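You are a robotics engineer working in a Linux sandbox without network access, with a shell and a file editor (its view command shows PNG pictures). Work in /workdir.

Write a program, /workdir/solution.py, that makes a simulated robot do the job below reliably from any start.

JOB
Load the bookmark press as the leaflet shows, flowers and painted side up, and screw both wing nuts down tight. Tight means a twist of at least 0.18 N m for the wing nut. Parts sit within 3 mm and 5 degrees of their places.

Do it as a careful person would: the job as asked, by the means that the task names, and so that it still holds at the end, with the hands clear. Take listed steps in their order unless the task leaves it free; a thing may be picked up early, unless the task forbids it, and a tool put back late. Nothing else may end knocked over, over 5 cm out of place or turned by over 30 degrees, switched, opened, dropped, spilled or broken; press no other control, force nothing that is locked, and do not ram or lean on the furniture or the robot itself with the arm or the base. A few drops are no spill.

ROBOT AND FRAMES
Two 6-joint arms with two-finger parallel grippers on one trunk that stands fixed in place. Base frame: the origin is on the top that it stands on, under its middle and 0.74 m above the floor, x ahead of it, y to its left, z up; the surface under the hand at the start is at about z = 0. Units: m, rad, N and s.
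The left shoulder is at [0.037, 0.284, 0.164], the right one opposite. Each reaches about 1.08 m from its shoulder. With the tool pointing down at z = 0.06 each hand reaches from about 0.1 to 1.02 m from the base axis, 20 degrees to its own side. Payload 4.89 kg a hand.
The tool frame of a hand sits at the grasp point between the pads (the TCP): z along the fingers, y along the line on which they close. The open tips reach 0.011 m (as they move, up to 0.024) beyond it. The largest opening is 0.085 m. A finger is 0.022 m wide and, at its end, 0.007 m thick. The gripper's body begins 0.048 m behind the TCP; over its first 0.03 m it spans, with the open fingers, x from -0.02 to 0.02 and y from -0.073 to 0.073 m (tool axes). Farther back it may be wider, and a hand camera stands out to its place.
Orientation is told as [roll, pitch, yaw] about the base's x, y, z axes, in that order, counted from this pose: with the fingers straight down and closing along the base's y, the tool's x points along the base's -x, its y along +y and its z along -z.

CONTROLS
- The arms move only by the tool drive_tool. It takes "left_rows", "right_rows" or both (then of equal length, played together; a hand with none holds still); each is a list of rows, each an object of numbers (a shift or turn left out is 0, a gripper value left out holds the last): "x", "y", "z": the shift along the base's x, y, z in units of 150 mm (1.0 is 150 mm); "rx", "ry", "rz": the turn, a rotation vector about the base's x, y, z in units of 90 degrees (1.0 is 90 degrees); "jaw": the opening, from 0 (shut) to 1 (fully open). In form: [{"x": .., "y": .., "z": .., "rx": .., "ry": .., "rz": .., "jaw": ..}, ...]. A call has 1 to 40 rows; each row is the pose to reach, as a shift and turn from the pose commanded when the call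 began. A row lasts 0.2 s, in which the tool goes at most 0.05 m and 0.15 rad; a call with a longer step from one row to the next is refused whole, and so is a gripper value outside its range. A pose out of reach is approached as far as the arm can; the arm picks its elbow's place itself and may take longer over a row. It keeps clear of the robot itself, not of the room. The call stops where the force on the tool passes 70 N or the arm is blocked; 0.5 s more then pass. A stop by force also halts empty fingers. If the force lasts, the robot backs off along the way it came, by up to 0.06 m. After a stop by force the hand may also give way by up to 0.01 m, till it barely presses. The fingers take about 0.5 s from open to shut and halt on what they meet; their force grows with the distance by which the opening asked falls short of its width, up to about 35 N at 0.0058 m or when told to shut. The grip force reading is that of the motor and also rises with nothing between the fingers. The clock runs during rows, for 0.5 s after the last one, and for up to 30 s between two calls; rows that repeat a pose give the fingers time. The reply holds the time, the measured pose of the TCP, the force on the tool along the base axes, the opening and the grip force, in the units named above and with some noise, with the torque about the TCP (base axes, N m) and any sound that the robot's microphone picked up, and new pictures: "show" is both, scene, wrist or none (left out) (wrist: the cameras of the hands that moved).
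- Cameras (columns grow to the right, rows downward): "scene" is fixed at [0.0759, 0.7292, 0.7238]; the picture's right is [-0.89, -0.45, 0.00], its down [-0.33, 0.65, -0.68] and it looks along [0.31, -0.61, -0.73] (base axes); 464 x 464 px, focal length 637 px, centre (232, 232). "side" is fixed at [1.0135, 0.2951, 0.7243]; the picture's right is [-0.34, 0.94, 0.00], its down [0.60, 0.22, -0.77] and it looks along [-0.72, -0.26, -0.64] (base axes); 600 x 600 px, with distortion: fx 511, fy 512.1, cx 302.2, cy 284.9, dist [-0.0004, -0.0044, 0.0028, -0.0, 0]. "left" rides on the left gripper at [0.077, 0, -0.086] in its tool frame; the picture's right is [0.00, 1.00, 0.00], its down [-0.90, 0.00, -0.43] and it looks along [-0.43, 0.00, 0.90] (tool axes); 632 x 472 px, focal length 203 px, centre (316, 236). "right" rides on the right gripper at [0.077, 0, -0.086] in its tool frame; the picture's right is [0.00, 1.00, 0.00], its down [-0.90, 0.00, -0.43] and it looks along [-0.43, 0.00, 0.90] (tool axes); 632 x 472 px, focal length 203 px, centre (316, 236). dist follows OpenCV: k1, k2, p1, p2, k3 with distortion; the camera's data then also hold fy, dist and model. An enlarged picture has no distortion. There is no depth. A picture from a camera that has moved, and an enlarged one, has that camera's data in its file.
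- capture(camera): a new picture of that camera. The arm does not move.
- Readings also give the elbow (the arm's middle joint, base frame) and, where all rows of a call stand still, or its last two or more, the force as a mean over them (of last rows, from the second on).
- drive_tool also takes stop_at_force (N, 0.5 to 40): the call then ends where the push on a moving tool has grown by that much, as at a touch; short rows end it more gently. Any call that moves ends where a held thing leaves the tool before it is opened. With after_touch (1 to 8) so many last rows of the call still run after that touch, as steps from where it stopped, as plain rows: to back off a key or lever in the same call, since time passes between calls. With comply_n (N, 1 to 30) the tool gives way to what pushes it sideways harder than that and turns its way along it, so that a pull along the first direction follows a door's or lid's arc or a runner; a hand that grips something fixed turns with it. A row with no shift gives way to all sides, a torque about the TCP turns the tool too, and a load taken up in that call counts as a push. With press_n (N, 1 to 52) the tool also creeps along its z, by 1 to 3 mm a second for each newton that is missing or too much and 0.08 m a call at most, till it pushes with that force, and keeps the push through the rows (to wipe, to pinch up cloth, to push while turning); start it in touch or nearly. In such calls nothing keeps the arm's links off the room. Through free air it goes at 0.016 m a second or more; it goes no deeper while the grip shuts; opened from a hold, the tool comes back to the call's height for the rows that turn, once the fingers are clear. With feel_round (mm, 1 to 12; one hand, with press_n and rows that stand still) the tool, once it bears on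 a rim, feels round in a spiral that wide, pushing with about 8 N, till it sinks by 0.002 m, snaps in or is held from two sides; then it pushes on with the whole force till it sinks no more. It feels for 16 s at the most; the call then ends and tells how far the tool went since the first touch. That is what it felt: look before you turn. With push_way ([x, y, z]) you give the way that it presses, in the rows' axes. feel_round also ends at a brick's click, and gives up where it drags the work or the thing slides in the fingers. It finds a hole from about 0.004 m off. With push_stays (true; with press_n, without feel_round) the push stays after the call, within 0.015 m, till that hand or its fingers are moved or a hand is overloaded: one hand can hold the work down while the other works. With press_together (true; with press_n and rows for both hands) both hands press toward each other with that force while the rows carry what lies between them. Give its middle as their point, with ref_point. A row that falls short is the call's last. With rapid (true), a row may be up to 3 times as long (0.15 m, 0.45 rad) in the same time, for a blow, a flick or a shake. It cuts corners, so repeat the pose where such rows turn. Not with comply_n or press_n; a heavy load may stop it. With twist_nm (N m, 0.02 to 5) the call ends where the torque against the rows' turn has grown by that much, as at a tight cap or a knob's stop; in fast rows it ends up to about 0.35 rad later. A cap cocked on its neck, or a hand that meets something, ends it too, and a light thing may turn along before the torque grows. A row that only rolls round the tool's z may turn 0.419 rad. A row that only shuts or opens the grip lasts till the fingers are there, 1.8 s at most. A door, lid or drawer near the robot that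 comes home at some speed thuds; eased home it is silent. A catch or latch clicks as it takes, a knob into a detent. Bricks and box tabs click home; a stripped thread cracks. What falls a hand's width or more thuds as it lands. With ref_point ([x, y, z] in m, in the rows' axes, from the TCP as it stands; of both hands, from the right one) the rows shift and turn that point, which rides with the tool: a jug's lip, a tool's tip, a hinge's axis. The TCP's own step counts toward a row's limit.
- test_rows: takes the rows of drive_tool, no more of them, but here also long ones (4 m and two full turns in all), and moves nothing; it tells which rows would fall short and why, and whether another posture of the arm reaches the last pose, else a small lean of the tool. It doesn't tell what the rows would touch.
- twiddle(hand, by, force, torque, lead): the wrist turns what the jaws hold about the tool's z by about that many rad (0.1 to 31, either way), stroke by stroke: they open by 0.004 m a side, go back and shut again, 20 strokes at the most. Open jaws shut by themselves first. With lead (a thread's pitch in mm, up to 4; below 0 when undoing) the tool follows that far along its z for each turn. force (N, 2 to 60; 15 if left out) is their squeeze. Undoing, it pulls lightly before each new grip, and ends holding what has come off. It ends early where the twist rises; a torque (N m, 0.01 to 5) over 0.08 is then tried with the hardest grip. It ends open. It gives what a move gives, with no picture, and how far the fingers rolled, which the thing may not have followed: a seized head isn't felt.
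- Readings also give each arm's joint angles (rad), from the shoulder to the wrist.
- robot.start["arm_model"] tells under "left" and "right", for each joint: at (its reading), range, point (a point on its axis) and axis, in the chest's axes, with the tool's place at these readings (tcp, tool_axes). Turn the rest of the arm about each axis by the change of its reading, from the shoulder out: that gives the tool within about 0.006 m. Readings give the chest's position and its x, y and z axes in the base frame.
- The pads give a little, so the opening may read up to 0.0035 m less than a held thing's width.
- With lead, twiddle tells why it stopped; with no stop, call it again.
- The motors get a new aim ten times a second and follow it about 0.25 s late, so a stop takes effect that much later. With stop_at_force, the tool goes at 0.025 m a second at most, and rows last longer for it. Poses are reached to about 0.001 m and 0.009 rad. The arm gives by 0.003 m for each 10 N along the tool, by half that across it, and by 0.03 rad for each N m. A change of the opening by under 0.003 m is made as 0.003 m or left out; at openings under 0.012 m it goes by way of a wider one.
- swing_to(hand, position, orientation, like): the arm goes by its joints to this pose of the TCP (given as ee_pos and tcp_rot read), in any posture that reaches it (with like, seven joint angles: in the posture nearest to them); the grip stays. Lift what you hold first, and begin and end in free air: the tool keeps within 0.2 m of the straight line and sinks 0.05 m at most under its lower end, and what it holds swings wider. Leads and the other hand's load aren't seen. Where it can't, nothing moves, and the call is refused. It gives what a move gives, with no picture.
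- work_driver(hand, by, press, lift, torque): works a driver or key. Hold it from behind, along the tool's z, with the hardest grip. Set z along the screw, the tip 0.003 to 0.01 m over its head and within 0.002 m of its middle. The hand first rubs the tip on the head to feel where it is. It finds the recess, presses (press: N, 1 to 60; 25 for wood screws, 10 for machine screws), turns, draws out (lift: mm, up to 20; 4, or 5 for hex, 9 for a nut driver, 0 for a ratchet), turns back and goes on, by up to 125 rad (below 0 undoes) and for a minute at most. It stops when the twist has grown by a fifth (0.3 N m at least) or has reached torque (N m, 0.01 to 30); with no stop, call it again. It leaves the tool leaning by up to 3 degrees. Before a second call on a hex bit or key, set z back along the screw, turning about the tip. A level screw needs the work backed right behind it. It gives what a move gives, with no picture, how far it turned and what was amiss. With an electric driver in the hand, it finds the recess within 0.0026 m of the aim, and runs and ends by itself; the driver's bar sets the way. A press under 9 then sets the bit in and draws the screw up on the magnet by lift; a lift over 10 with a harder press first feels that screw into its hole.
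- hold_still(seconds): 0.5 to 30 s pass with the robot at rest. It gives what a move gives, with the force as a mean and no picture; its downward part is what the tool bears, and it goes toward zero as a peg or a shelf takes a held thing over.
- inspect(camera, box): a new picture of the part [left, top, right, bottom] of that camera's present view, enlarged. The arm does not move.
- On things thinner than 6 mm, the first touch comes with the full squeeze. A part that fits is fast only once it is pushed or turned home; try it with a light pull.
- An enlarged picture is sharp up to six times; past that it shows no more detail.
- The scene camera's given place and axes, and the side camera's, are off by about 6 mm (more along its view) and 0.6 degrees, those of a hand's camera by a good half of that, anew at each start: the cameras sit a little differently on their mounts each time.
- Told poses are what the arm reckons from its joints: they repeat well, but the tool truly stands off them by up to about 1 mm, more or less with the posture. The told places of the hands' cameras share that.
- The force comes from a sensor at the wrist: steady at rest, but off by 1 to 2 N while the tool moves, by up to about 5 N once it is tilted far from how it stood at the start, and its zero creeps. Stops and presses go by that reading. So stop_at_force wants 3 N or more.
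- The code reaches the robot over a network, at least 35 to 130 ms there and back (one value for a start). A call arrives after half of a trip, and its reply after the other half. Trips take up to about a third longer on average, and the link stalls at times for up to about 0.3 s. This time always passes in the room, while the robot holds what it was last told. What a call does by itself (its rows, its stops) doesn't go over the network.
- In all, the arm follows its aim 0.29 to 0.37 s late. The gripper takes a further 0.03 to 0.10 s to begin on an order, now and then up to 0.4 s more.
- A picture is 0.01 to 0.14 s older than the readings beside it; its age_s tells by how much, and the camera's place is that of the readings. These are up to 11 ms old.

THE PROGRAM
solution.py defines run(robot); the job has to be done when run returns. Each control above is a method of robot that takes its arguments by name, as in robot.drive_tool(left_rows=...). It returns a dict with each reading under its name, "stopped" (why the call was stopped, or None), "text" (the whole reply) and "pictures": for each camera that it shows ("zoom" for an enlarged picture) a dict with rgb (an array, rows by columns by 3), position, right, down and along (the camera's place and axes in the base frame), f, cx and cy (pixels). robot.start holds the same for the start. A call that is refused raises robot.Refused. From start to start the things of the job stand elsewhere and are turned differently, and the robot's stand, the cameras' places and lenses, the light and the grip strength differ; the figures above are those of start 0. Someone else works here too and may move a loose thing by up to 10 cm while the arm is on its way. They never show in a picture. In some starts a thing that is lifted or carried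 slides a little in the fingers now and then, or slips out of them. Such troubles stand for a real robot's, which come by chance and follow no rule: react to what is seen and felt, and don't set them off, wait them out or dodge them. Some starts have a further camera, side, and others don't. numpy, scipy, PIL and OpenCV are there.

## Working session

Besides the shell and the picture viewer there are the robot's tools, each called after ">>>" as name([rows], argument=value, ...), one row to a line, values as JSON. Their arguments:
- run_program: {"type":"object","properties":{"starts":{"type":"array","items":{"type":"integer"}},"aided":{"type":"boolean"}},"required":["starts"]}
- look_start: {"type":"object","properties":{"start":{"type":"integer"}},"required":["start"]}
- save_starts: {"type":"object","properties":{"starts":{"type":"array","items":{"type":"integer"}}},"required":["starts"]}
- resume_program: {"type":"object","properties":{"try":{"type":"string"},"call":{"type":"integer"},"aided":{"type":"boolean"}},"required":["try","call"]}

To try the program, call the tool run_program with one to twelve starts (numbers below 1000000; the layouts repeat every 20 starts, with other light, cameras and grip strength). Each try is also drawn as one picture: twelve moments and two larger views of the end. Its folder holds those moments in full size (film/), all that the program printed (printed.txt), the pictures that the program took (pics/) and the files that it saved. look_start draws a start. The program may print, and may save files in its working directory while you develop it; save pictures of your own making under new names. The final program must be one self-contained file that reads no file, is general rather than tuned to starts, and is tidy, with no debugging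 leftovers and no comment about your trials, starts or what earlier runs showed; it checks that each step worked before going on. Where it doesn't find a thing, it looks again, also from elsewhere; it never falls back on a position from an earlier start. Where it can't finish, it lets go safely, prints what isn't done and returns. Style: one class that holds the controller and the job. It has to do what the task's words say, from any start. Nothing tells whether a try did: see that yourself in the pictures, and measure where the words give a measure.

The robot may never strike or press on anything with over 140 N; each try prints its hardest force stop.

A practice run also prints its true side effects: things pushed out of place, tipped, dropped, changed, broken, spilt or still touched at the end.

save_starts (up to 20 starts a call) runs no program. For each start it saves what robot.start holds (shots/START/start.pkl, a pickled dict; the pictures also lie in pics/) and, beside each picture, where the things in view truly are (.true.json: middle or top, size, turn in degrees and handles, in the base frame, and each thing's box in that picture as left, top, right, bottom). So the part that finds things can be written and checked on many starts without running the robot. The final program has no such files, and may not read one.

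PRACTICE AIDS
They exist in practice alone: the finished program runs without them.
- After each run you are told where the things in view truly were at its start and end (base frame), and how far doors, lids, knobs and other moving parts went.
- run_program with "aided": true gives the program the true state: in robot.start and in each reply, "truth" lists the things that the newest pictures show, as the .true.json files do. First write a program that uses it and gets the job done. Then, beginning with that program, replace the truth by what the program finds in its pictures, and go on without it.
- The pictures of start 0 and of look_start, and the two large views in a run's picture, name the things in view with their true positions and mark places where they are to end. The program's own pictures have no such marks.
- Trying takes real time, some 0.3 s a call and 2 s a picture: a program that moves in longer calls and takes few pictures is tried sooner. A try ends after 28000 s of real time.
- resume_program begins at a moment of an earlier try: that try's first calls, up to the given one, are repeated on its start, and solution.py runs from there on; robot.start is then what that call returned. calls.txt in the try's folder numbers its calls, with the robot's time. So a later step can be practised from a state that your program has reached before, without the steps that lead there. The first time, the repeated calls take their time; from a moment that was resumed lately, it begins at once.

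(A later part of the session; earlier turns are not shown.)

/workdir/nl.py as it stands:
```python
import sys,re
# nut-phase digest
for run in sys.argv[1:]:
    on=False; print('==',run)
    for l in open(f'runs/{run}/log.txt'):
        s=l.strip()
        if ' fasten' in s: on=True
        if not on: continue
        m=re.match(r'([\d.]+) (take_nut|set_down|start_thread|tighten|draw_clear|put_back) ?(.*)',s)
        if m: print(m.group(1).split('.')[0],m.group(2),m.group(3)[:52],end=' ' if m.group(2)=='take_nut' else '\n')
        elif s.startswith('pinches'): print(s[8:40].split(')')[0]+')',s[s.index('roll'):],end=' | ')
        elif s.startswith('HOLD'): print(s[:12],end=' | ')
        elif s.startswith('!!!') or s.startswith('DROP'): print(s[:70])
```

>>> run_program(starts=[15,16,0,2,5,6], aided=true)

```text
start 15: the program ran to its end; ended at 1584 s after 1140 calls; force stops 0; side effects: none; picture: runs/038_start15/film.png
truly, at the start (base frame, m): bookmark press base middle [0.273, 0.019, 0.031], turned 37.0 degrees; corrugated card middle [0.371, 0.247, 0.021], turned 2.0 degrees; pansy blotter middle [0.368, -0.319, 0.022], turned 4.0 degrees; corrugated card middle [0.362, -0.235, 0.021], turned 4.0 degrees; daisy blotter middle [0.365, 0.415, 0.022], turned 2.0 degrees; corrugated card middle [0.368, 0.331, 0.021], turned 2.0 degrees; painted press board middle [0.357, -0.152, 0.025], turned 4.0 degrees; wing nut middle [0.423, 0.473, 0.007], turned -22.0 degrees; wing nut middle [0.213, -0.34, 0.016], turned -10.0 degrees; bookmark press leaflet middle [0.597, 0.019, 0.133], turned -91.0 degrees; brush washer plug middle [0.824, 0.2, 0.06], turned 90.0 degrees; card rest board middle [0.335, 0.33, 0.01], turned -88.0 degrees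; pencil sharpener crank middle [0.937, -0.21, 0.119], turned to -0.0 degrees (shut 0.0, open 360.0); blotter rest board middle [0.329, -0.238, 0.01], turned -86.0 degrees
truly, at the end (base frame, m): bookmark press base middle [0.271, 0.019, 0.031], turned 34.0 degrees; corrugated card middle [0.271, 0.02, 0.04], turned 34.0 degrees; pansy blotter middle [0.271, 0.019, 0.026], turned 34.0 degrees; corrugated card middle [0.271, 0.018, 0.022], turned 34.0 degrees; daisy blotter middle [0.271, 0.019, 0.035], turned 34.0 degrees; corrugated card middle [0.271, 0.02, 0.031], turned 34.0 degrees; painted press board middle [0.271, 0.019, 0.048], turned 34.0 degrees; wing nut middle [0.336, 0.062, 0.063], turned -53.0 degrees; wing nut middle [0.206, -0.024, 0.063], turned -48.0 degrees; card rest board middle [0.335, 0.33, 0.01], turned -88.0 degrees
truly, parts that move: pencil sharpener crank turns from 0 (shut) to 360 (open) degrees: -0 at the start, -0 to -0 on the way, -0 at the end
The press is loaded and both wing nuts are tight.
105 slip_on: row 10 (right hand): SLIP; the comman; 251 slip_on: row 10 (left hand): SLIP; the command; 284 slip_on: row 6 (left hand): SLIP; the commande; 333 slip_on: row 5 (left hand): SLIP; the commande; 647 set_down: row 8 (left hand): SLIP; the command; 1166 take_nut: the wing nut is no longer where it ; 1304 start_thread:

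start 16: the program ran to its end; ended at 1071 s after 873 calls; force stops 0; side effects: none; picture: runs/038_start16/film.png
truly, at the start (base frame, m): bookmark press base middle [0.294, 0.111, 0.031], turned 143.0 degrees; corrugated card middle [0.305, 0.299, 0.021], turned -4.0 degrees; pansy blotter middle [0.324, -0.263, 0.022], turned 14.0 degrees; corrugated card middle [0.305, -0.181, 0.021], turned 14.0 degrees; daisy blotter middle [0.318, 0.467, 0.022], turned -4.0 degrees; corrugated card middle [0.311, 0.383, 0.021], turned -4.0 degrees; painted press board middle [0.285, -0.1, 0.025], turned 14.0 degrees; wing nut middle [0.168, 0.342, 0.016], turned -74.0 degrees; wing nut middle [0.111, -0.112, 0.016], turned -52.0 degrees; brush washer plug middle [0.774, 0.25, 0.06], turned 90.0 degrees; bookmark press leaflet middle [0.567, 0.098, 0.133], turned -91.0 degrees; paint palette middle [0.85, 0.48, 0.006], turned 12.0 degrees; pencil sharpener crank middle [0.887, -0.16, 0.119], turned to -0.0 degrees (shut 0.0, open 360.0); blotter rest board middle [0.272, -0.189, 0.01], turned -76.0 degrees; pencil sharpener shavings tray middle [0.826, -0.16, 0.021], slid to 0.0 (shut 0.0, open 0.055); brush washer bowl middle [0.91, 0.252, 0.083], turned 90.0 degrees
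truly, at the end (base frame, m): bookmark press base middle [0.292, 0.115, 0.031], turned 137.0 degrees; corrugated card middle [0.292, 0.114, 0.031], turned -44.0 degrees; pansy blotter middle [0.292, 0.115, 0.026], turned -43.0 degrees; corrugated card middle [0.292, 0.115, 0.022], turned -44.0 degrees; daisy blotter middle [0.292, 0.114, 0.035], turned -44.0 degrees; corrugated card middle [0.292, 0.114, 0.04], turned -44.0 degrees; painted press board middle [0.292, 0.115, 0.048], turned -44.0 degrees; wing nut middle [0.235, 0.168, 0.063], turned 123.0 degrees; wing nut middle [0.349, 0.061, 0.063], turned -60.0 degrees
truly, parts that move: pencil sharpener crank turns from 0 (shut) to 360 (open) degrees: -0 at the start, -0 to -0 on the way, -0 at the end; pencil sharpener shavings tray slides from 0 (shut) to 55 (open) mm: 0 at the start, 0 to 0 on the way, 0 at the end
The press is loaded and both wing nuts are tight.
812 see_held_nut: the wing nut is not seen in the

start 0: the program ran to its end; ended at 1057 s after 773 calls; force stops 0; side effects: none; picture: runs/038_start0/film.png
truly, at the start (base frame, m): bookmark press base middle [0.322, 0.044, 0.031], turned 18.0 degrees; corrugated card middle [0.337, 0.252, 0.021], turned -7.0 degrees; pansy blotter middle [0.345, -0.341, 0.022], turned -2.0 degrees; corrugated card middle [0.349, -0.257, 0.021], turned -2.0 degrees; daisy blotter middle [0.358, 0.419, 0.022], turned -7.0 degrees; corrugated card middle [0.348, 0.335, 0.021], turned -7.0 degrees; painted press board middle [0.352, -0.173, 0.025], turned -2.0 degrees; wing nut middle [0.48, 0.139, 0.007], turned -33.0 degrees; wing nut middle [0.472, -0.039, 0.007], turned -117.0 degrees; bookmark press leaflet middle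 [0.614, 0.014, 0.133], turned -91.0 degrees; blotter rest board middle [0.316, -0.256, 0.01], turned -92.0 degrees; card rest board middle [0.315, 0.34, 0.01], turned -97.0 degrees; brush washer plug middle [0.824, 0.2, 0.06], turned 90.0 degrees; bud vase middle [0.85, 0.0, 0.067], turned 0.0 degrees; lantern base middle [0.632, -0.36, -0.163], turned -90.0 degrees; paint tube middle [0.94, -0.07, 0.064], turned 80.0 degrees
truly, at the end (base frame, m): bookmark press base middle [0.322, 0.05, 0.031], turned 13.0 degrees; corrugated card middle [0.323, 0.05, 0.031], turned 13.0 degrees; pansy blotter middle [0.322, 0.051, 0.026], turned 13.0 degrees; corrugated card middle [0.323, 0.05, 0.022], turned 14.0 degrees; daisy blotter middle [0.323, 0.049, 0.035], turned 13.0 degrees; corrugated card middle [0.323, 0.05, 0.04], turned 13.0 degrees; painted press board middle [0.323, 0.051, 0.048], turned 13.0 degrees; wing nut middle [0.398, 0.068, 0.063], turned 115.0 degrees; wing nut middle [0.246, 0.032, 0.063], turned -59.0 degrees; card rest board middle [0.315, 0.34, 0.01], turned -97.0 degrees
The press is loaded and both wing nuts are tight.
504 see_held_nut: the wing nut is not seen in the

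start 2: the program ran to its end; ended at 1095 s after 763 calls; force stops 0; side effects: none; picture: runs/038_start2/film.png
truly, at the start (base frame, m): bookmark press base middle [0.371, 0.034, 0.031], turned 104.0 degrees; corrugated card middle [0.349, 0.265, 0.021], turned -1.0 degrees; pansy blotter middle [0.388, -0.319, 0.022], turned 0.0 degrees; corrugated card middle [0.388, -0.235, 0.021], turned 0.0 degrees; daisy blotter middle [0.353, 0.433, 0.022], turned -1.0 degrees; corrugated card middle [0.351, 0.349, 0.021], turned -1.0 degrees; painted press board middle [0.388, -0.151, 0.025], turned 0.0 degrees; wing nut middle [0.396, 0.192, 0.007], turned -10.0 degrees; wing nut middle [0.193, -0.153, 0.007], turned -105.0 degrees; bookmark press leaflet middle [0.608, 0.044, 0.133], turned -90.0 degrees; blotter rest board middle [0.355, -0.235, 0.01], turned -90.0 degrees; brush washer plug middle [0.824, 0.2, 0.06], turned 90.0 degrees; pencil sharpener shavings tray middle [0.876, -0.21, 0.021], slid to 0.0 (shut 0.0, open 0.055); brush washer bowl middle [0.96, 0.202, 0.083], turned 90.0 degrees; bud vase middle [0.85, 0.0, 0.067], turned 0.0 degrees; pencil sharpener crank middle [0.937, -0.21, 0.119], turned to -0.0 degrees (shut 0.0, open 360.0)
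truly, at the end (base frame, m): bookmark press base middle [0.37, 0.034, 0.031], turned 102.0 degrees; corrugated card middle [0.37, 0.035, 0.031], turned -77.0 degrees; pansy blotter middle [0.371, 0.034, 0.026], turned -78.0 degrees; corrugated card middle [0.37, 0.034, 0.022], turned -78.0 degrees; daisy blotter middle [0.37, 0.033, 0.035], turned -78.0 degrees; corrugated card middle [0.37, 0.033, 0.04], turned -77.0 degrees; painted press board middle [0.37, 0.035, 0.048], turned -78.0 degrees; wing nut middle [0.353, 0.11, 0.063], turned -56.0 degrees; wing nut middle [0.387, -0.042, 0.063], turned -53.0 degrees; card rest board middle [0.318, 0.35, 0.01], turned -91.0 degrees
truly, parts that move: pencil sharpener shavings tray slides from 0 (shut) to 55 (open) mm: 0 at the start, 0 to 0 on the way, 0 at the end; pencil sharpener crank turns from 0 (shut) to 360 (open) degrees: -0 at the start, -0 to -0 on the way, -0 at the end
The press is loaded and both wing nuts are tight.
163 slip_on: row 9 (right hand): SLIP; the command

start 5: the program ran to its end; ended at 1031 s after 721 calls; force stops 0; side effects: none; picture: runs/038_start5/film.png
truly, at the start (base frame, m): bookmark press base middle [0.29, 0.061, 0.031], turned 159.0 degrees; corrugated card middle [0.371, 0.235, 0.021], turned 9.0 degrees; pansy blotter middle [0.375, -0.327, 0.022], turned 4.0 degrees; corrugated card middle [0.369, -0.243, 0.021], turned 4.0 degrees; daisy blotter middle [0.344, 0.401, 0.022], turned 9.0 degrees; corrugated card middle [0.358, 0.318, 0.021], turned 9.0 degrees; painted press board middle [0.362, -0.159, 0.025], turned 4.0 degrees; wing nut middle [0.384, 0.487, 0.007], turned 83.0 degrees; wing nut middle [0.219, -0.128, 0.011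], turned 8.0 degrees; bookmark press leaflet middle [0.616, 0.008, 0.133], turned -91.0 degrees; blotter rest board middle [0.336, -0.246, 0.01], turned -86.0 degrees; card rest board middle [0.325, 0.313, 0.01], turned -81.0 degrees; bud vase middle [0.85, 0.0, 0.067], turned 0.0 degrees
truly, at the end (base frame, m): bookmark press base middle [0.291, 0.059, 0.031], turned 153.0 degrees; corrugated card middle [0.291, 0.059, 0.04], turned -27.0 degrees; pansy blotter middle [0.29, 0.059, 0.026], turned -27.0 degrees; corrugated card middle [0.291, 0.059, 0.022], turned -27.0 degrees; daisy blotter middle [0.291, 0.059, 0.035], turned -27.0 degrees; corrugated card middle [0.29, 0.059, 0.031], turned -27.0 degrees; painted press board middle [0.291, 0.059, 0.048], turned -28.0 degrees; wing nut middle [0.222, 0.094, 0.063], turned -57.0 degrees; wing nut middle [0.36, 0.023, 0.063], turned 118.0 degrees; card rest board middle [0.325, 0.313, 0.01], turned -81.0 degrees
The press is loaded and both wing nuts are tight.
458 see_held_nut: the wing nut is not seen in the

start 6: the program ran to its end; ended at 1062 s after 771 calls; force stops 0; side effects: none; picture: runs/038_start6/film.png
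truly, at the start (base frame, m): bookmark press base middle [0.324, -0.051, 0.031], turned 126.0 degrees; corrugated card middle [0.313, 0.173, 0.021], turned 1.0 degrees; pansy blotter middle [0.338, -0.419, 0.022], turned 0.0 degrees; corrugated card middle [0.338, -0.335, 0.021], turned 0.0 degrees; daisy blotter middle [0.311, 0.341, 0.022], turned 1.0 degrees; corrugated card middle [0.312, 0.257, 0.021], turned 1.0 degrees; painted press board middle [0.338, -0.251, 0.025], turned 0.0 degrees; wing nut middle [0.182, 0.004, 0.007], turned -53.0 degrees; wing nut middle [0.142, -0.227, 0.007], turned -46.0 degrees; bookmark press leaflet middle [0.569, -0.049, 0.133], turned -91.0 degrees; bud vase middle [0.8, -0.1, 0.067], turned 0.0 degrees; blotter rest board middle [0.305, -0.335, 0.01], turned -90.0 degrees; brush washer bowl middle [0.91, 0.102, 0.083], turned 90.0 degrees; brush washer scrub mat middle [0.91, 0.1, 0.057], turned to -0.0 degrees (shut 0.0, open 360.0); paint tube middle [0.89, -0.11, 0.064], turned 90.0 degrees
truly, at the end (base frame, m): bookmark press base middle [0.322, -0.054, 0.031], turned 123.0 degrees; corrugated card middle [0.322, -0.054, 0.04], turned -57.0 degrees; pansy blotter middle [0.322, -0.054, 0.026], turned -57.0 degrees; corrugated card middle [0.322, -0.053, 0.022], turned -58.0 degrees; daisy blotter middle [0.322, -0.054, 0.035], turned -57.0 degrees; corrugated card middle [0.322, -0.055, 0.031], turned -57.0 degrees; painted press board middle [0.322, -0.054, 0.048], turned -57.0 degrees; wing nut middle [0.28, 0.012, 0.063], turned -56.0 degrees; wing nut middle [0.364, -0.119, 0.063], turned -50.0 degrees
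truly, parts that move: brush washer scrub mat turns from 0 (shut) to 360 (open) degrees: -0 at the start, -0 to -0 on the way, -0 at the end
The press is loaded and both wing nuts are tight.
```

View /workdir/runs/038_start0/film.png

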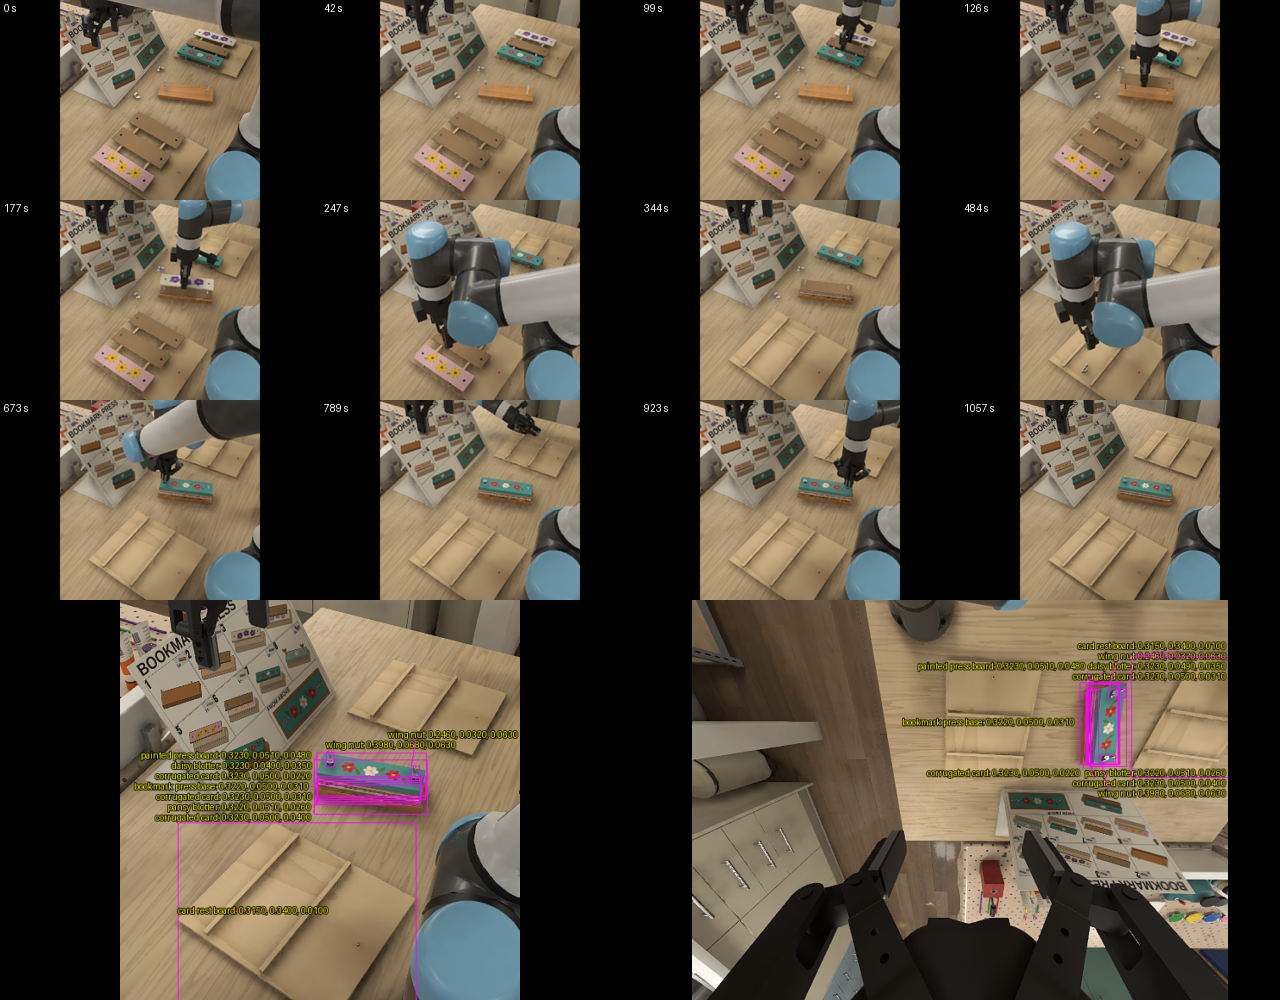

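```bash
cd /workdir && python3 nl.py 038_start15 038_start16 038_start0 038_start5 038_start6 | cut -c1-170 | head -60; grep -h "see_board" runs/038_*/log.txt | cut -c1-130 | awk 'NR%4==0' | head -12; grep -h "TRUTH bookmark press base" runs/038_start0/log.txt runs/038_start5/log.txt | head -20
```

```text
== 038_start15
617 take_nut [215.5 -339.3 15.8 h-10.1 t89.6] 16 [(38, 90) roll -19 | HOLD 0.0316  | 644 set_down left [-5.5 0.1 16.5 h-89.5 t89.7]
!!! 646.7 set_down stopped in row 8 (left hand): the held thing left t
717 take_nut [423.1 473.1 7.0 h-22.5 t88.6] 12 [(66, 111) roll 2 | HOLD 0.0316  | 736 set_down left [-0.8 -0.9 19.3 h-81.2 t109.9]
815 take_nut [356.4 412.9 18.0 h90.3 t0.8] 36 [(-96, 179) roll 0 | HOLD 0.0319  | 834 start_thread left [-0.1 0.1 22.5 h90.3 t179.2]
853 tighten 1
1072 take_nut [217.7 -185.1 14.5 h-26.0 t117.6] 17 [(78, 82) roll 0 | HOLD 0.0325  | 1093 set_down right [-4.4 0.1 17.4 h-89.8 t61.6]
1115 take_nut [361.3 -318.7 15.8 h-179.8 t90.0] 20 [(36, 90) roll 18 | HOLD 0.0316  | 1136 set_down right [-6.2 -0.1 16.7 h-89.4 t89.5]
1159 take_nut [362.4 -318.6 18.0 h107.1 t1.0] 36 [(-96, 179) roll 0 | !!! 1166.0 take_nut the wing nut is no longer where it was
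1232 take_nut [321.8 -262.4 18.4 h110.4 t0.6] 33 [(-93, 179) roll 0 | HOLD 0.0319  | 1252 start_thread right [0.1 -0.0 23.1 h-89.7 t179.1]
!!! 1303.7 start_thread the wing nut did not go onto the bolt
1304 put_back right
1332 take_nut [321.4 -260.0 18.0 h111.6 t1.1] 32 [(-96, 179) roll 1 | HOLD 0.0325  | 1350 start_thread right [0.5 0.1 23.3 h88.6 t179.3]
1369 tighten -1
1526 tighten 1
== 038_start16
444 take_nut [167.8 344.1 15.9 h-74.7 t89.2] 20 [(35, 91) roll 18 | HOLD 0.0268  | 488 set_down left [1.6 -2.3 21.7 h57.6 t71.1]
511 take_nut [313.6 466.4 14.5 h40.7 t118.1] 16 [(82, 82) roll -1 | HOLD 0.0324  | 532 set_down left [1.7 0.0 20.2 h-90.0 t82.9]
555 take_nut [312.9 467.3 18.5 h86.7 t5.4] 36 [(8, 175) roll 5 | HOLD 0.0324  | 575 start_thread left [-0.1 -0.2 21.0 h-90.5 t176.4]
593 tighten -1
792 take_nut [109.6 -109.4 15.8 h-52.0 t89.9] 20 [(37, 90) roll 21 | HOLD 0.0132  | !!! 812.3 see_held_nut the wing nut is not seen in the hand
812 set_down right [-6.1 0.5 15.4 h-90.4 t90.5]
833 take_nut [319.4 -265.4 18.0 h156.7 t0.6] 36 [(-96, 179) roll -1 | HOLD 0.0319  | 850 start_thread right [-0.0 0.1 23.1 h90.4 t178.3]
868 tighten 1
1028 tighten -1
== 038_start0
442 take_nut [480.0 138.9 7.0 h-33.7 t88.8] 28 [(17, 111) roll 2 | HOLD 0.032 3 | 460 set_down left [-5.7 0.2 18.5 h-90.1 t100.7]
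483 take_nut [350.9 420.6 18.5 h85.7 t5.8] 36 [(-93, 176) roll 1 | HOLD 0.032 3 | !!! 504.2 see_held_nut the wing nut is not seen in the hand
504 start_thread left [0.1 -0.0 22.0 h-90.5 t175.0]
508 set_down left [-0.7 1.1 21.8 h-88.8 t173.8]
527 take_nut [349.4 421.3 18.0 h95.0 t1.0] 36 [(-96, 179) roll 0 | HOLD 0.032 3 | 546 start_thread left [-0.5 0.1 22.0 h89.4 t179.3]
562 tighten 1
765 take_nut [472.6 -39.4 6.7 h-117.1 t91.8] 27 [(18, 108) roll 0 | HOLD 0.032 3 | 784 set_down right [-5.4 -0.1 18.9 h-90.1 t100.8]
805 take_nut [338.2 -340.9 18.0 h89.4 t0.8] 36 [(-96, 179) roll 0 | HOLD 0.032 3 | 824 start_thread right [-0.3 -0.2 23.2 h89.7 t178.8]
843 tighten -1
1000 tighten 1
== 038_start5
435 take_nut [218.2 -127.6 10.5 h9.2 t55.9] 0 [] roll -37) roll -37 | HOLD 0.0273  | !!! 457.7 see_held_nut the wing nut is not seen in the hand
457 set_down right [8.7 -0.2 11.9 h-98.9 t124.1]
479 take_nut [365.3 -315.6 18.0 h98.1 t0.6] 36 [(-96, 179) roll 0 | HOLD 0.0319  | 503 start_thread right [-0.8 0.1 22.8 h-89.6 t179.1]
528 tighten 1
736 take_nut [383.4 487.1 6.8 h82.6 t90.1] 36 [(16, 110) roll 0 | HOLD 0.0319  | 758 set_down left [-2.5 0.0 20.2 h-90.0 t111.0]
782 take_nut [335.4 399.8 18.0 h89.9 t0.9] 36 [(-96, 179) roll 0 | HOLD 0.0319  | 801 start_thread left [0.8 0.0 23.3 h89.7 t179.6]
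821 tighten -1
978 tighten 1
== 038_start6
427 take_nut [182.2 4.1 7.0 h-53.3 t88.3] 33 [(17, 112) roll -1 | HOLD 0.0324  | 447 set_down left [-2.8 0.3 19.6 h-91.0 t111.3]
469 take_nut [301.4 340.6 18.1 h93.7 t1.9] 36 [(-96, 178) roll -2 | HOLD 0.0319  | 490 start_thread left [0.0 0.4 21.5 h-90.6 t178.8]
533 tighten -1
748 take_nut [142.0 -226.8 6.9 h-47.1 t88.9] 28 [(22, 101) roll -1 | HOLD 0.0319  | 775 set_down left [-8.2 0.3 15.9 h-90.8 t90.8]
797 take_nut [305.7 340.9 18.1 h89.9 t1.9] 36 [(-96, 178) roll -2 | HOLD 0.0319  | 814 start_thread left [-0.0 0.3 21.5 h90.3 t179.0]
846 tighten 1
1007 tighten -1
       see_board [0.57, 0.57, 0.19, 0.19] ['[334.7 330.1 -0.0 h1.9 t0.0]', '[329.0 -236.9 -0.0 h3.8 t0.0]']
       see_board [0.65, 0.65] ['[334.6 329.8 -0.0 h1.9 t0.0]', '[328.3 -237.1 -0.0 h3.8 t0.0]']
       see_board [0.7, 0.7, 0.27, 0.53] ['[334.4 329.9 -0.0 h1.8 t0.0]', '[328.8 -236.4 -0.0 h3.7 t0.0]']
       see_board [0.57, 0.57, 0.26, 0.23] ['[278.4 386.0 -0.0 h-4.5 t0.0]', '[272.2 -188.8 -0.0 h13.5 t0.0]']
       see_board [0.67, 0.67, 0.27, 0.25] ['[317.7 350.0 -0.0 h-1.6 t0.0]', '[354.7 -234.9 -0.0 h-0.2 t0.0]']
       see_board [0.65, 0.65, 0.23] ['[324.7 312.8 -0.0 h9.3 t0.0]', '[335.5 -244.9 -0.0 h4.3 t0.0]']
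       see_board [0.66, 0.66, 0.25, 0.27] ['[278.7 256.4 -0.0 h0.9 t0.0]', '[305.0 -334.8 -0.0 h0.2 t0.0]']
     TRUTH bookmark press base (0.322, 0.044, 0.031) 18.0 0
       TRUTH bookmark press base (0.322, 0.045, 0.031) 18.0 0
           TRUTH bookmark press base (0.322, 0.045, 0.031) 19.0 0
           TRUTH bookmark press base (0.321, 0.049, 0.031) 16.0 0
           TRUTH bookmark press base (0.322, 0.048, 0.031) 15.0 0
         TRUTH bookmark press base (0.322, 0.05, 0.031) 13.0 0
     TRUTH bookmark press base (0.29, 0.061, 0.031) 159.0 0
           TRUTH bookmark press base (0.291, 0.063, 0.031) 158.0 0
           TRUTH bookmark press base (0.29, 0.058, 0.031) 154.0 0
         TRUTH bookmark press base (0.291, 0.059, 0.031) 153.0 0
```

```bash
cd /workdir && wc core.py && grep -n "def \|^class \|^[A-Z_]* = " core.py | cut -c1-130 | head -170
```

```text
 1446  9512 77807 core.py
16:DEG = np.pi / 180
17:UP = np.array([0.0, 0.0, 1.0])
18:DOWN = np.diag([-1.0, 1.0, -1.0])
19:SIDE = {"left": 1, "right": -1}
20:TABLE = np.array([[0, 0, 1, 0]])   # a solid is given by the planes that bound it
23:ORDER = ("card", "pansy blotter", "card", "daisy blotter", "card", "painted board")
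24:THICKNESS = {"base": 0.020, "card": 0.004, "pansy blotter": 0.005, "daisy blotter": 0.005, "painted board": 0.012}
26:TINT = {"base": (0.17, -0.19), "card": (0.055, -0.06), "pansy blotter": (-0.115, 0.16), "daisy blotter": (0.04, 0.26),
30:SHEET_WIDTH = 0.056
33:WING_MM = [(4.5, 1.3), (12.2, 4.8), (12.9, 5.8), (16, 14.4), (15.9, 15.7), (15.1, 17.2), (13.8, 18), (9.3, 18),
35:TWIST = 0.34       # N m, well over the 0.18 that counts as tight
36:HOLD_DOWN = 25     # N on the nut, so that the loose press does not turn along
37:TRAVEL_Z = 0.12
38:SLACK = 0.008      # how much wider than a part the fingers open for it
39:NUT_OPENING = NUT_SPAN + SLACK
40:ARM_GIVE = (0.00015, 0.00015, 0.0003)   # m per N, with the fingers down
43:OVERVIEW = ((0.39, 0.15, 0.24, 0), (0.37, 0.33, 0.22, 0), (0.34, 0.26, 0.22, 110), (0.34, 0.26, 0.22, -110))
44:CLOSE_VIEWS = ((0.36, 0.27, 0.13, -110), (0.41, 0.24, 0.13, 0), (0.36, 0.27, 0.13, 110))
46:LEANS = ((0.016, 0, 22), (0.032, 0, 18), (0.018, 8, 0), (0.038, 17, 0), (0.02, 0, 38), (0.035, 0, 38), (0.025, 10, 18),
48:LIES = [(z, 0, 0) for z in (0.025, 0.005, 0.045, 0.068)]
51:NUT_ATTITUDES = [(0, 0), (180, 0), *itertools.product((30, 55, 72, 90, 115, 135, 155), (0, -19, 19, -40, 40))]
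53:FLAT = (0.01, 0.01, 1e-5, 1e-4, 1e-4, 0.05)
54:STEADY = (0.01, 0.01, 0.004, 0.02, 0.03, 0.05)
55:LOOSE = (0.01, 0.01, 0.01, 0.2, 0.1, 0.05)
60:def rot(vector):
64:def unrot(matrix):
68:def wrap(angle):
72:def frame(place=(0, 0, 0), axes=np.eye(3)):
78:def level(x, y, z, yaw=0.0):
82:def tool_at(place, yaw=0.0, pitch=0.0, bank=0.0):
87:def apply(pose, points):
91:def shifted(pose, by):
95:def heading(pose):
99:def tilt(pose):
103:def gap(a, b):
108:def lean_and_yaw(tool):
114:def between(start, goal, step, long_way=False):
126:def box(x0, x1, y0, y1):
130:def grid(xs, ys):
134:def circle(radius, x=0.0, corners=16):
139:def prism(polygon, low, high, spacing=None, place=np.eye(4), rims=(-1, 1)):
150:    def fractions(length):
169:def join(*parts):
174:def solids_at(shape, pose):
178:def sheet_shape(kind):
184:def press_shape(top):
192:def rest_board_shape():
198:def bolt_shape(length):
204:def nut_shape():
213:def finger_reach(opening):
218:def finger_corners(opening):
222:def gripper_shape(opening, spacing=None):
233:def gripper_points(opening):
239:def room(points, solids):
244:def lift_over(points, solids):
250:def hidden(eye, points, solids):
262:def outline(shape, pose, eye):
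273:def told_pose(picture):
278:def project(view, points):
283:def in_sight(view, points):
289:def sample(image, pixels):
293:def chroma(colours):
298:def top_view(view, middle, half, cell):
310:def search(view, shape, guesses, radius, cell):
321:    def cells(points):
342:def edge_offsets(view, points, tangents, reach):
364:def fit(views, shape, guess, freedom, reach=0.003):
392:def distinct(sheets):
401:class BookmarkPress:
404:    def __init__(self, robot):
430:    def call(self, control, **arguments):
439:    def pose(self, hand):
442:    def opening(self, hand):
445:    def stack_top(self):
448:    def forward(self, hand, angles):
459:    def joints_for(self, hand, angles, goal):
472:    def clearance(self, hand, angles, opening):
492:    def route(self, hand, goals, opening=None, step=0.04):
512:    def rows(start, path):
521:    def from_base(self, place):
525:    def plan(self, hand, goal, *further, opening=None):
527:        def thinned(poses, count):
543:    def follow(self, hand, path, **options):
555:    def go(self, hand, path):
561:    def travel(self, hand, goal):
564:    def move(self, hand, goal):
567:    def rise(self, hand, height):
570:    def settle(self, hand, goal):
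578:    def lower(self, hand, goal, gently=0.008, force=3):
584:    def turn(self, hand, angle, pace, sink=0.0, **options):
590:    def ease_off(self, hand):
596:    def grip(self, hand, opening):
600:    def park(self, hand, tucked=False):
607:    def choose(self, hand, place=(0, 0)):
613:    def hands_for(self, place):
616:    def take_hold(self, hand, part, widths, rests=()):
626:    def holds(self, hand):
629:    def check_grip(self, hand):
633:    def release(self, hand):
638:    def put_back(self, hand):
649:    def let_go(self, hand):
661:    def persist(self, tries, step, *arguments):
675:    def view(self, hand, picture):
685:    def look(self, hand):
688:    def magnify(self, view, point, size):
698:    def survey(self, hand, stations):
707:    def tints(self, view, points):
714:    def coloured(self, view, kind, points):
718:    def find_slabs(self, views, kind, guesses, radius, freedom):
730:    def any_way_round(self, views, kind, middle, radius, freedom, slope=0.0, bank=0.0):
734:    def may_lie(self, sheet):
738:    def look_twice(self, place):
748:    def calibrate(self, hand, views, sheets):
763:        def unpack(values):
768:        def misses(values):
782:    def find_leaflet(self, views):
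802:    def take_stock(self):
829:    def see_press(self, views):
839:    def see_board(self, views, place):
849:    def bolt(self, end):
852:    def see_bolt(self, view, end):
861:    def sight_bolts(self, hand, station, ends, see_load, heights):
879:    def levelled(self, views, kind, sheet, support):
890:    def flowers_up(self, view, kind, sheet):
894:    def spot_sheet(self, views, kind, place, radius):
896:        def possible(pose):
909:    def find_sheet(self, kind):
919:    def things(self):
926:    def clutter(self):
929:    def pinches(self, kind, sheet):
945:    def strokes(self, kind, sheet):
972:    def draw_clear(self, kind, sheet):
994:    def take_sheet(self, kind, sheet):
999:        def pinch(depth):
1002:        def look_again():
1028:    def see_held_sheet(self, view, kind, held):
1045:    def slip_on(self, hand, kind, held):
1047:        def crosswise():
1051:        def tool_for(clearance):
1074:    def seated(self, kind):
1085:    def lay(self, kind):
1098:    def steel_spots(self, views):
1119:    def best_nut(self, views, starts, freedom):
1123:    def examine(self, place, attitudes):
1142:    def find_nut(self):
1144:        def places():
1169:    def ways_to_set_down(held):
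1176:    def nut_pinches(self, nut):
1197:    def nut_grabs(self, nut):
1214:    def nut_grips(self, nut):
1223:    def take_nut(self, nut):
1253:    def ready_for_bolt(self, hand, held):
1257:    def set_down(self, hand, held):
1275:    def see_held_nut(self, view, held, least_support=0.3):
1287:    def stroke_start(self, hand, end):
1296:    def start_thread(self, hand, held):
1326:    def see_nut_on_bolt(self, end):
1339:    def grip_wings(self, hand):
1343:    def screw_down(self, hand, nut, top_yaw, seated):
1382:    def tighten(self, end):
1397:    def fasten(self):
1417:    def run(self):
1445:def run(robot):
```

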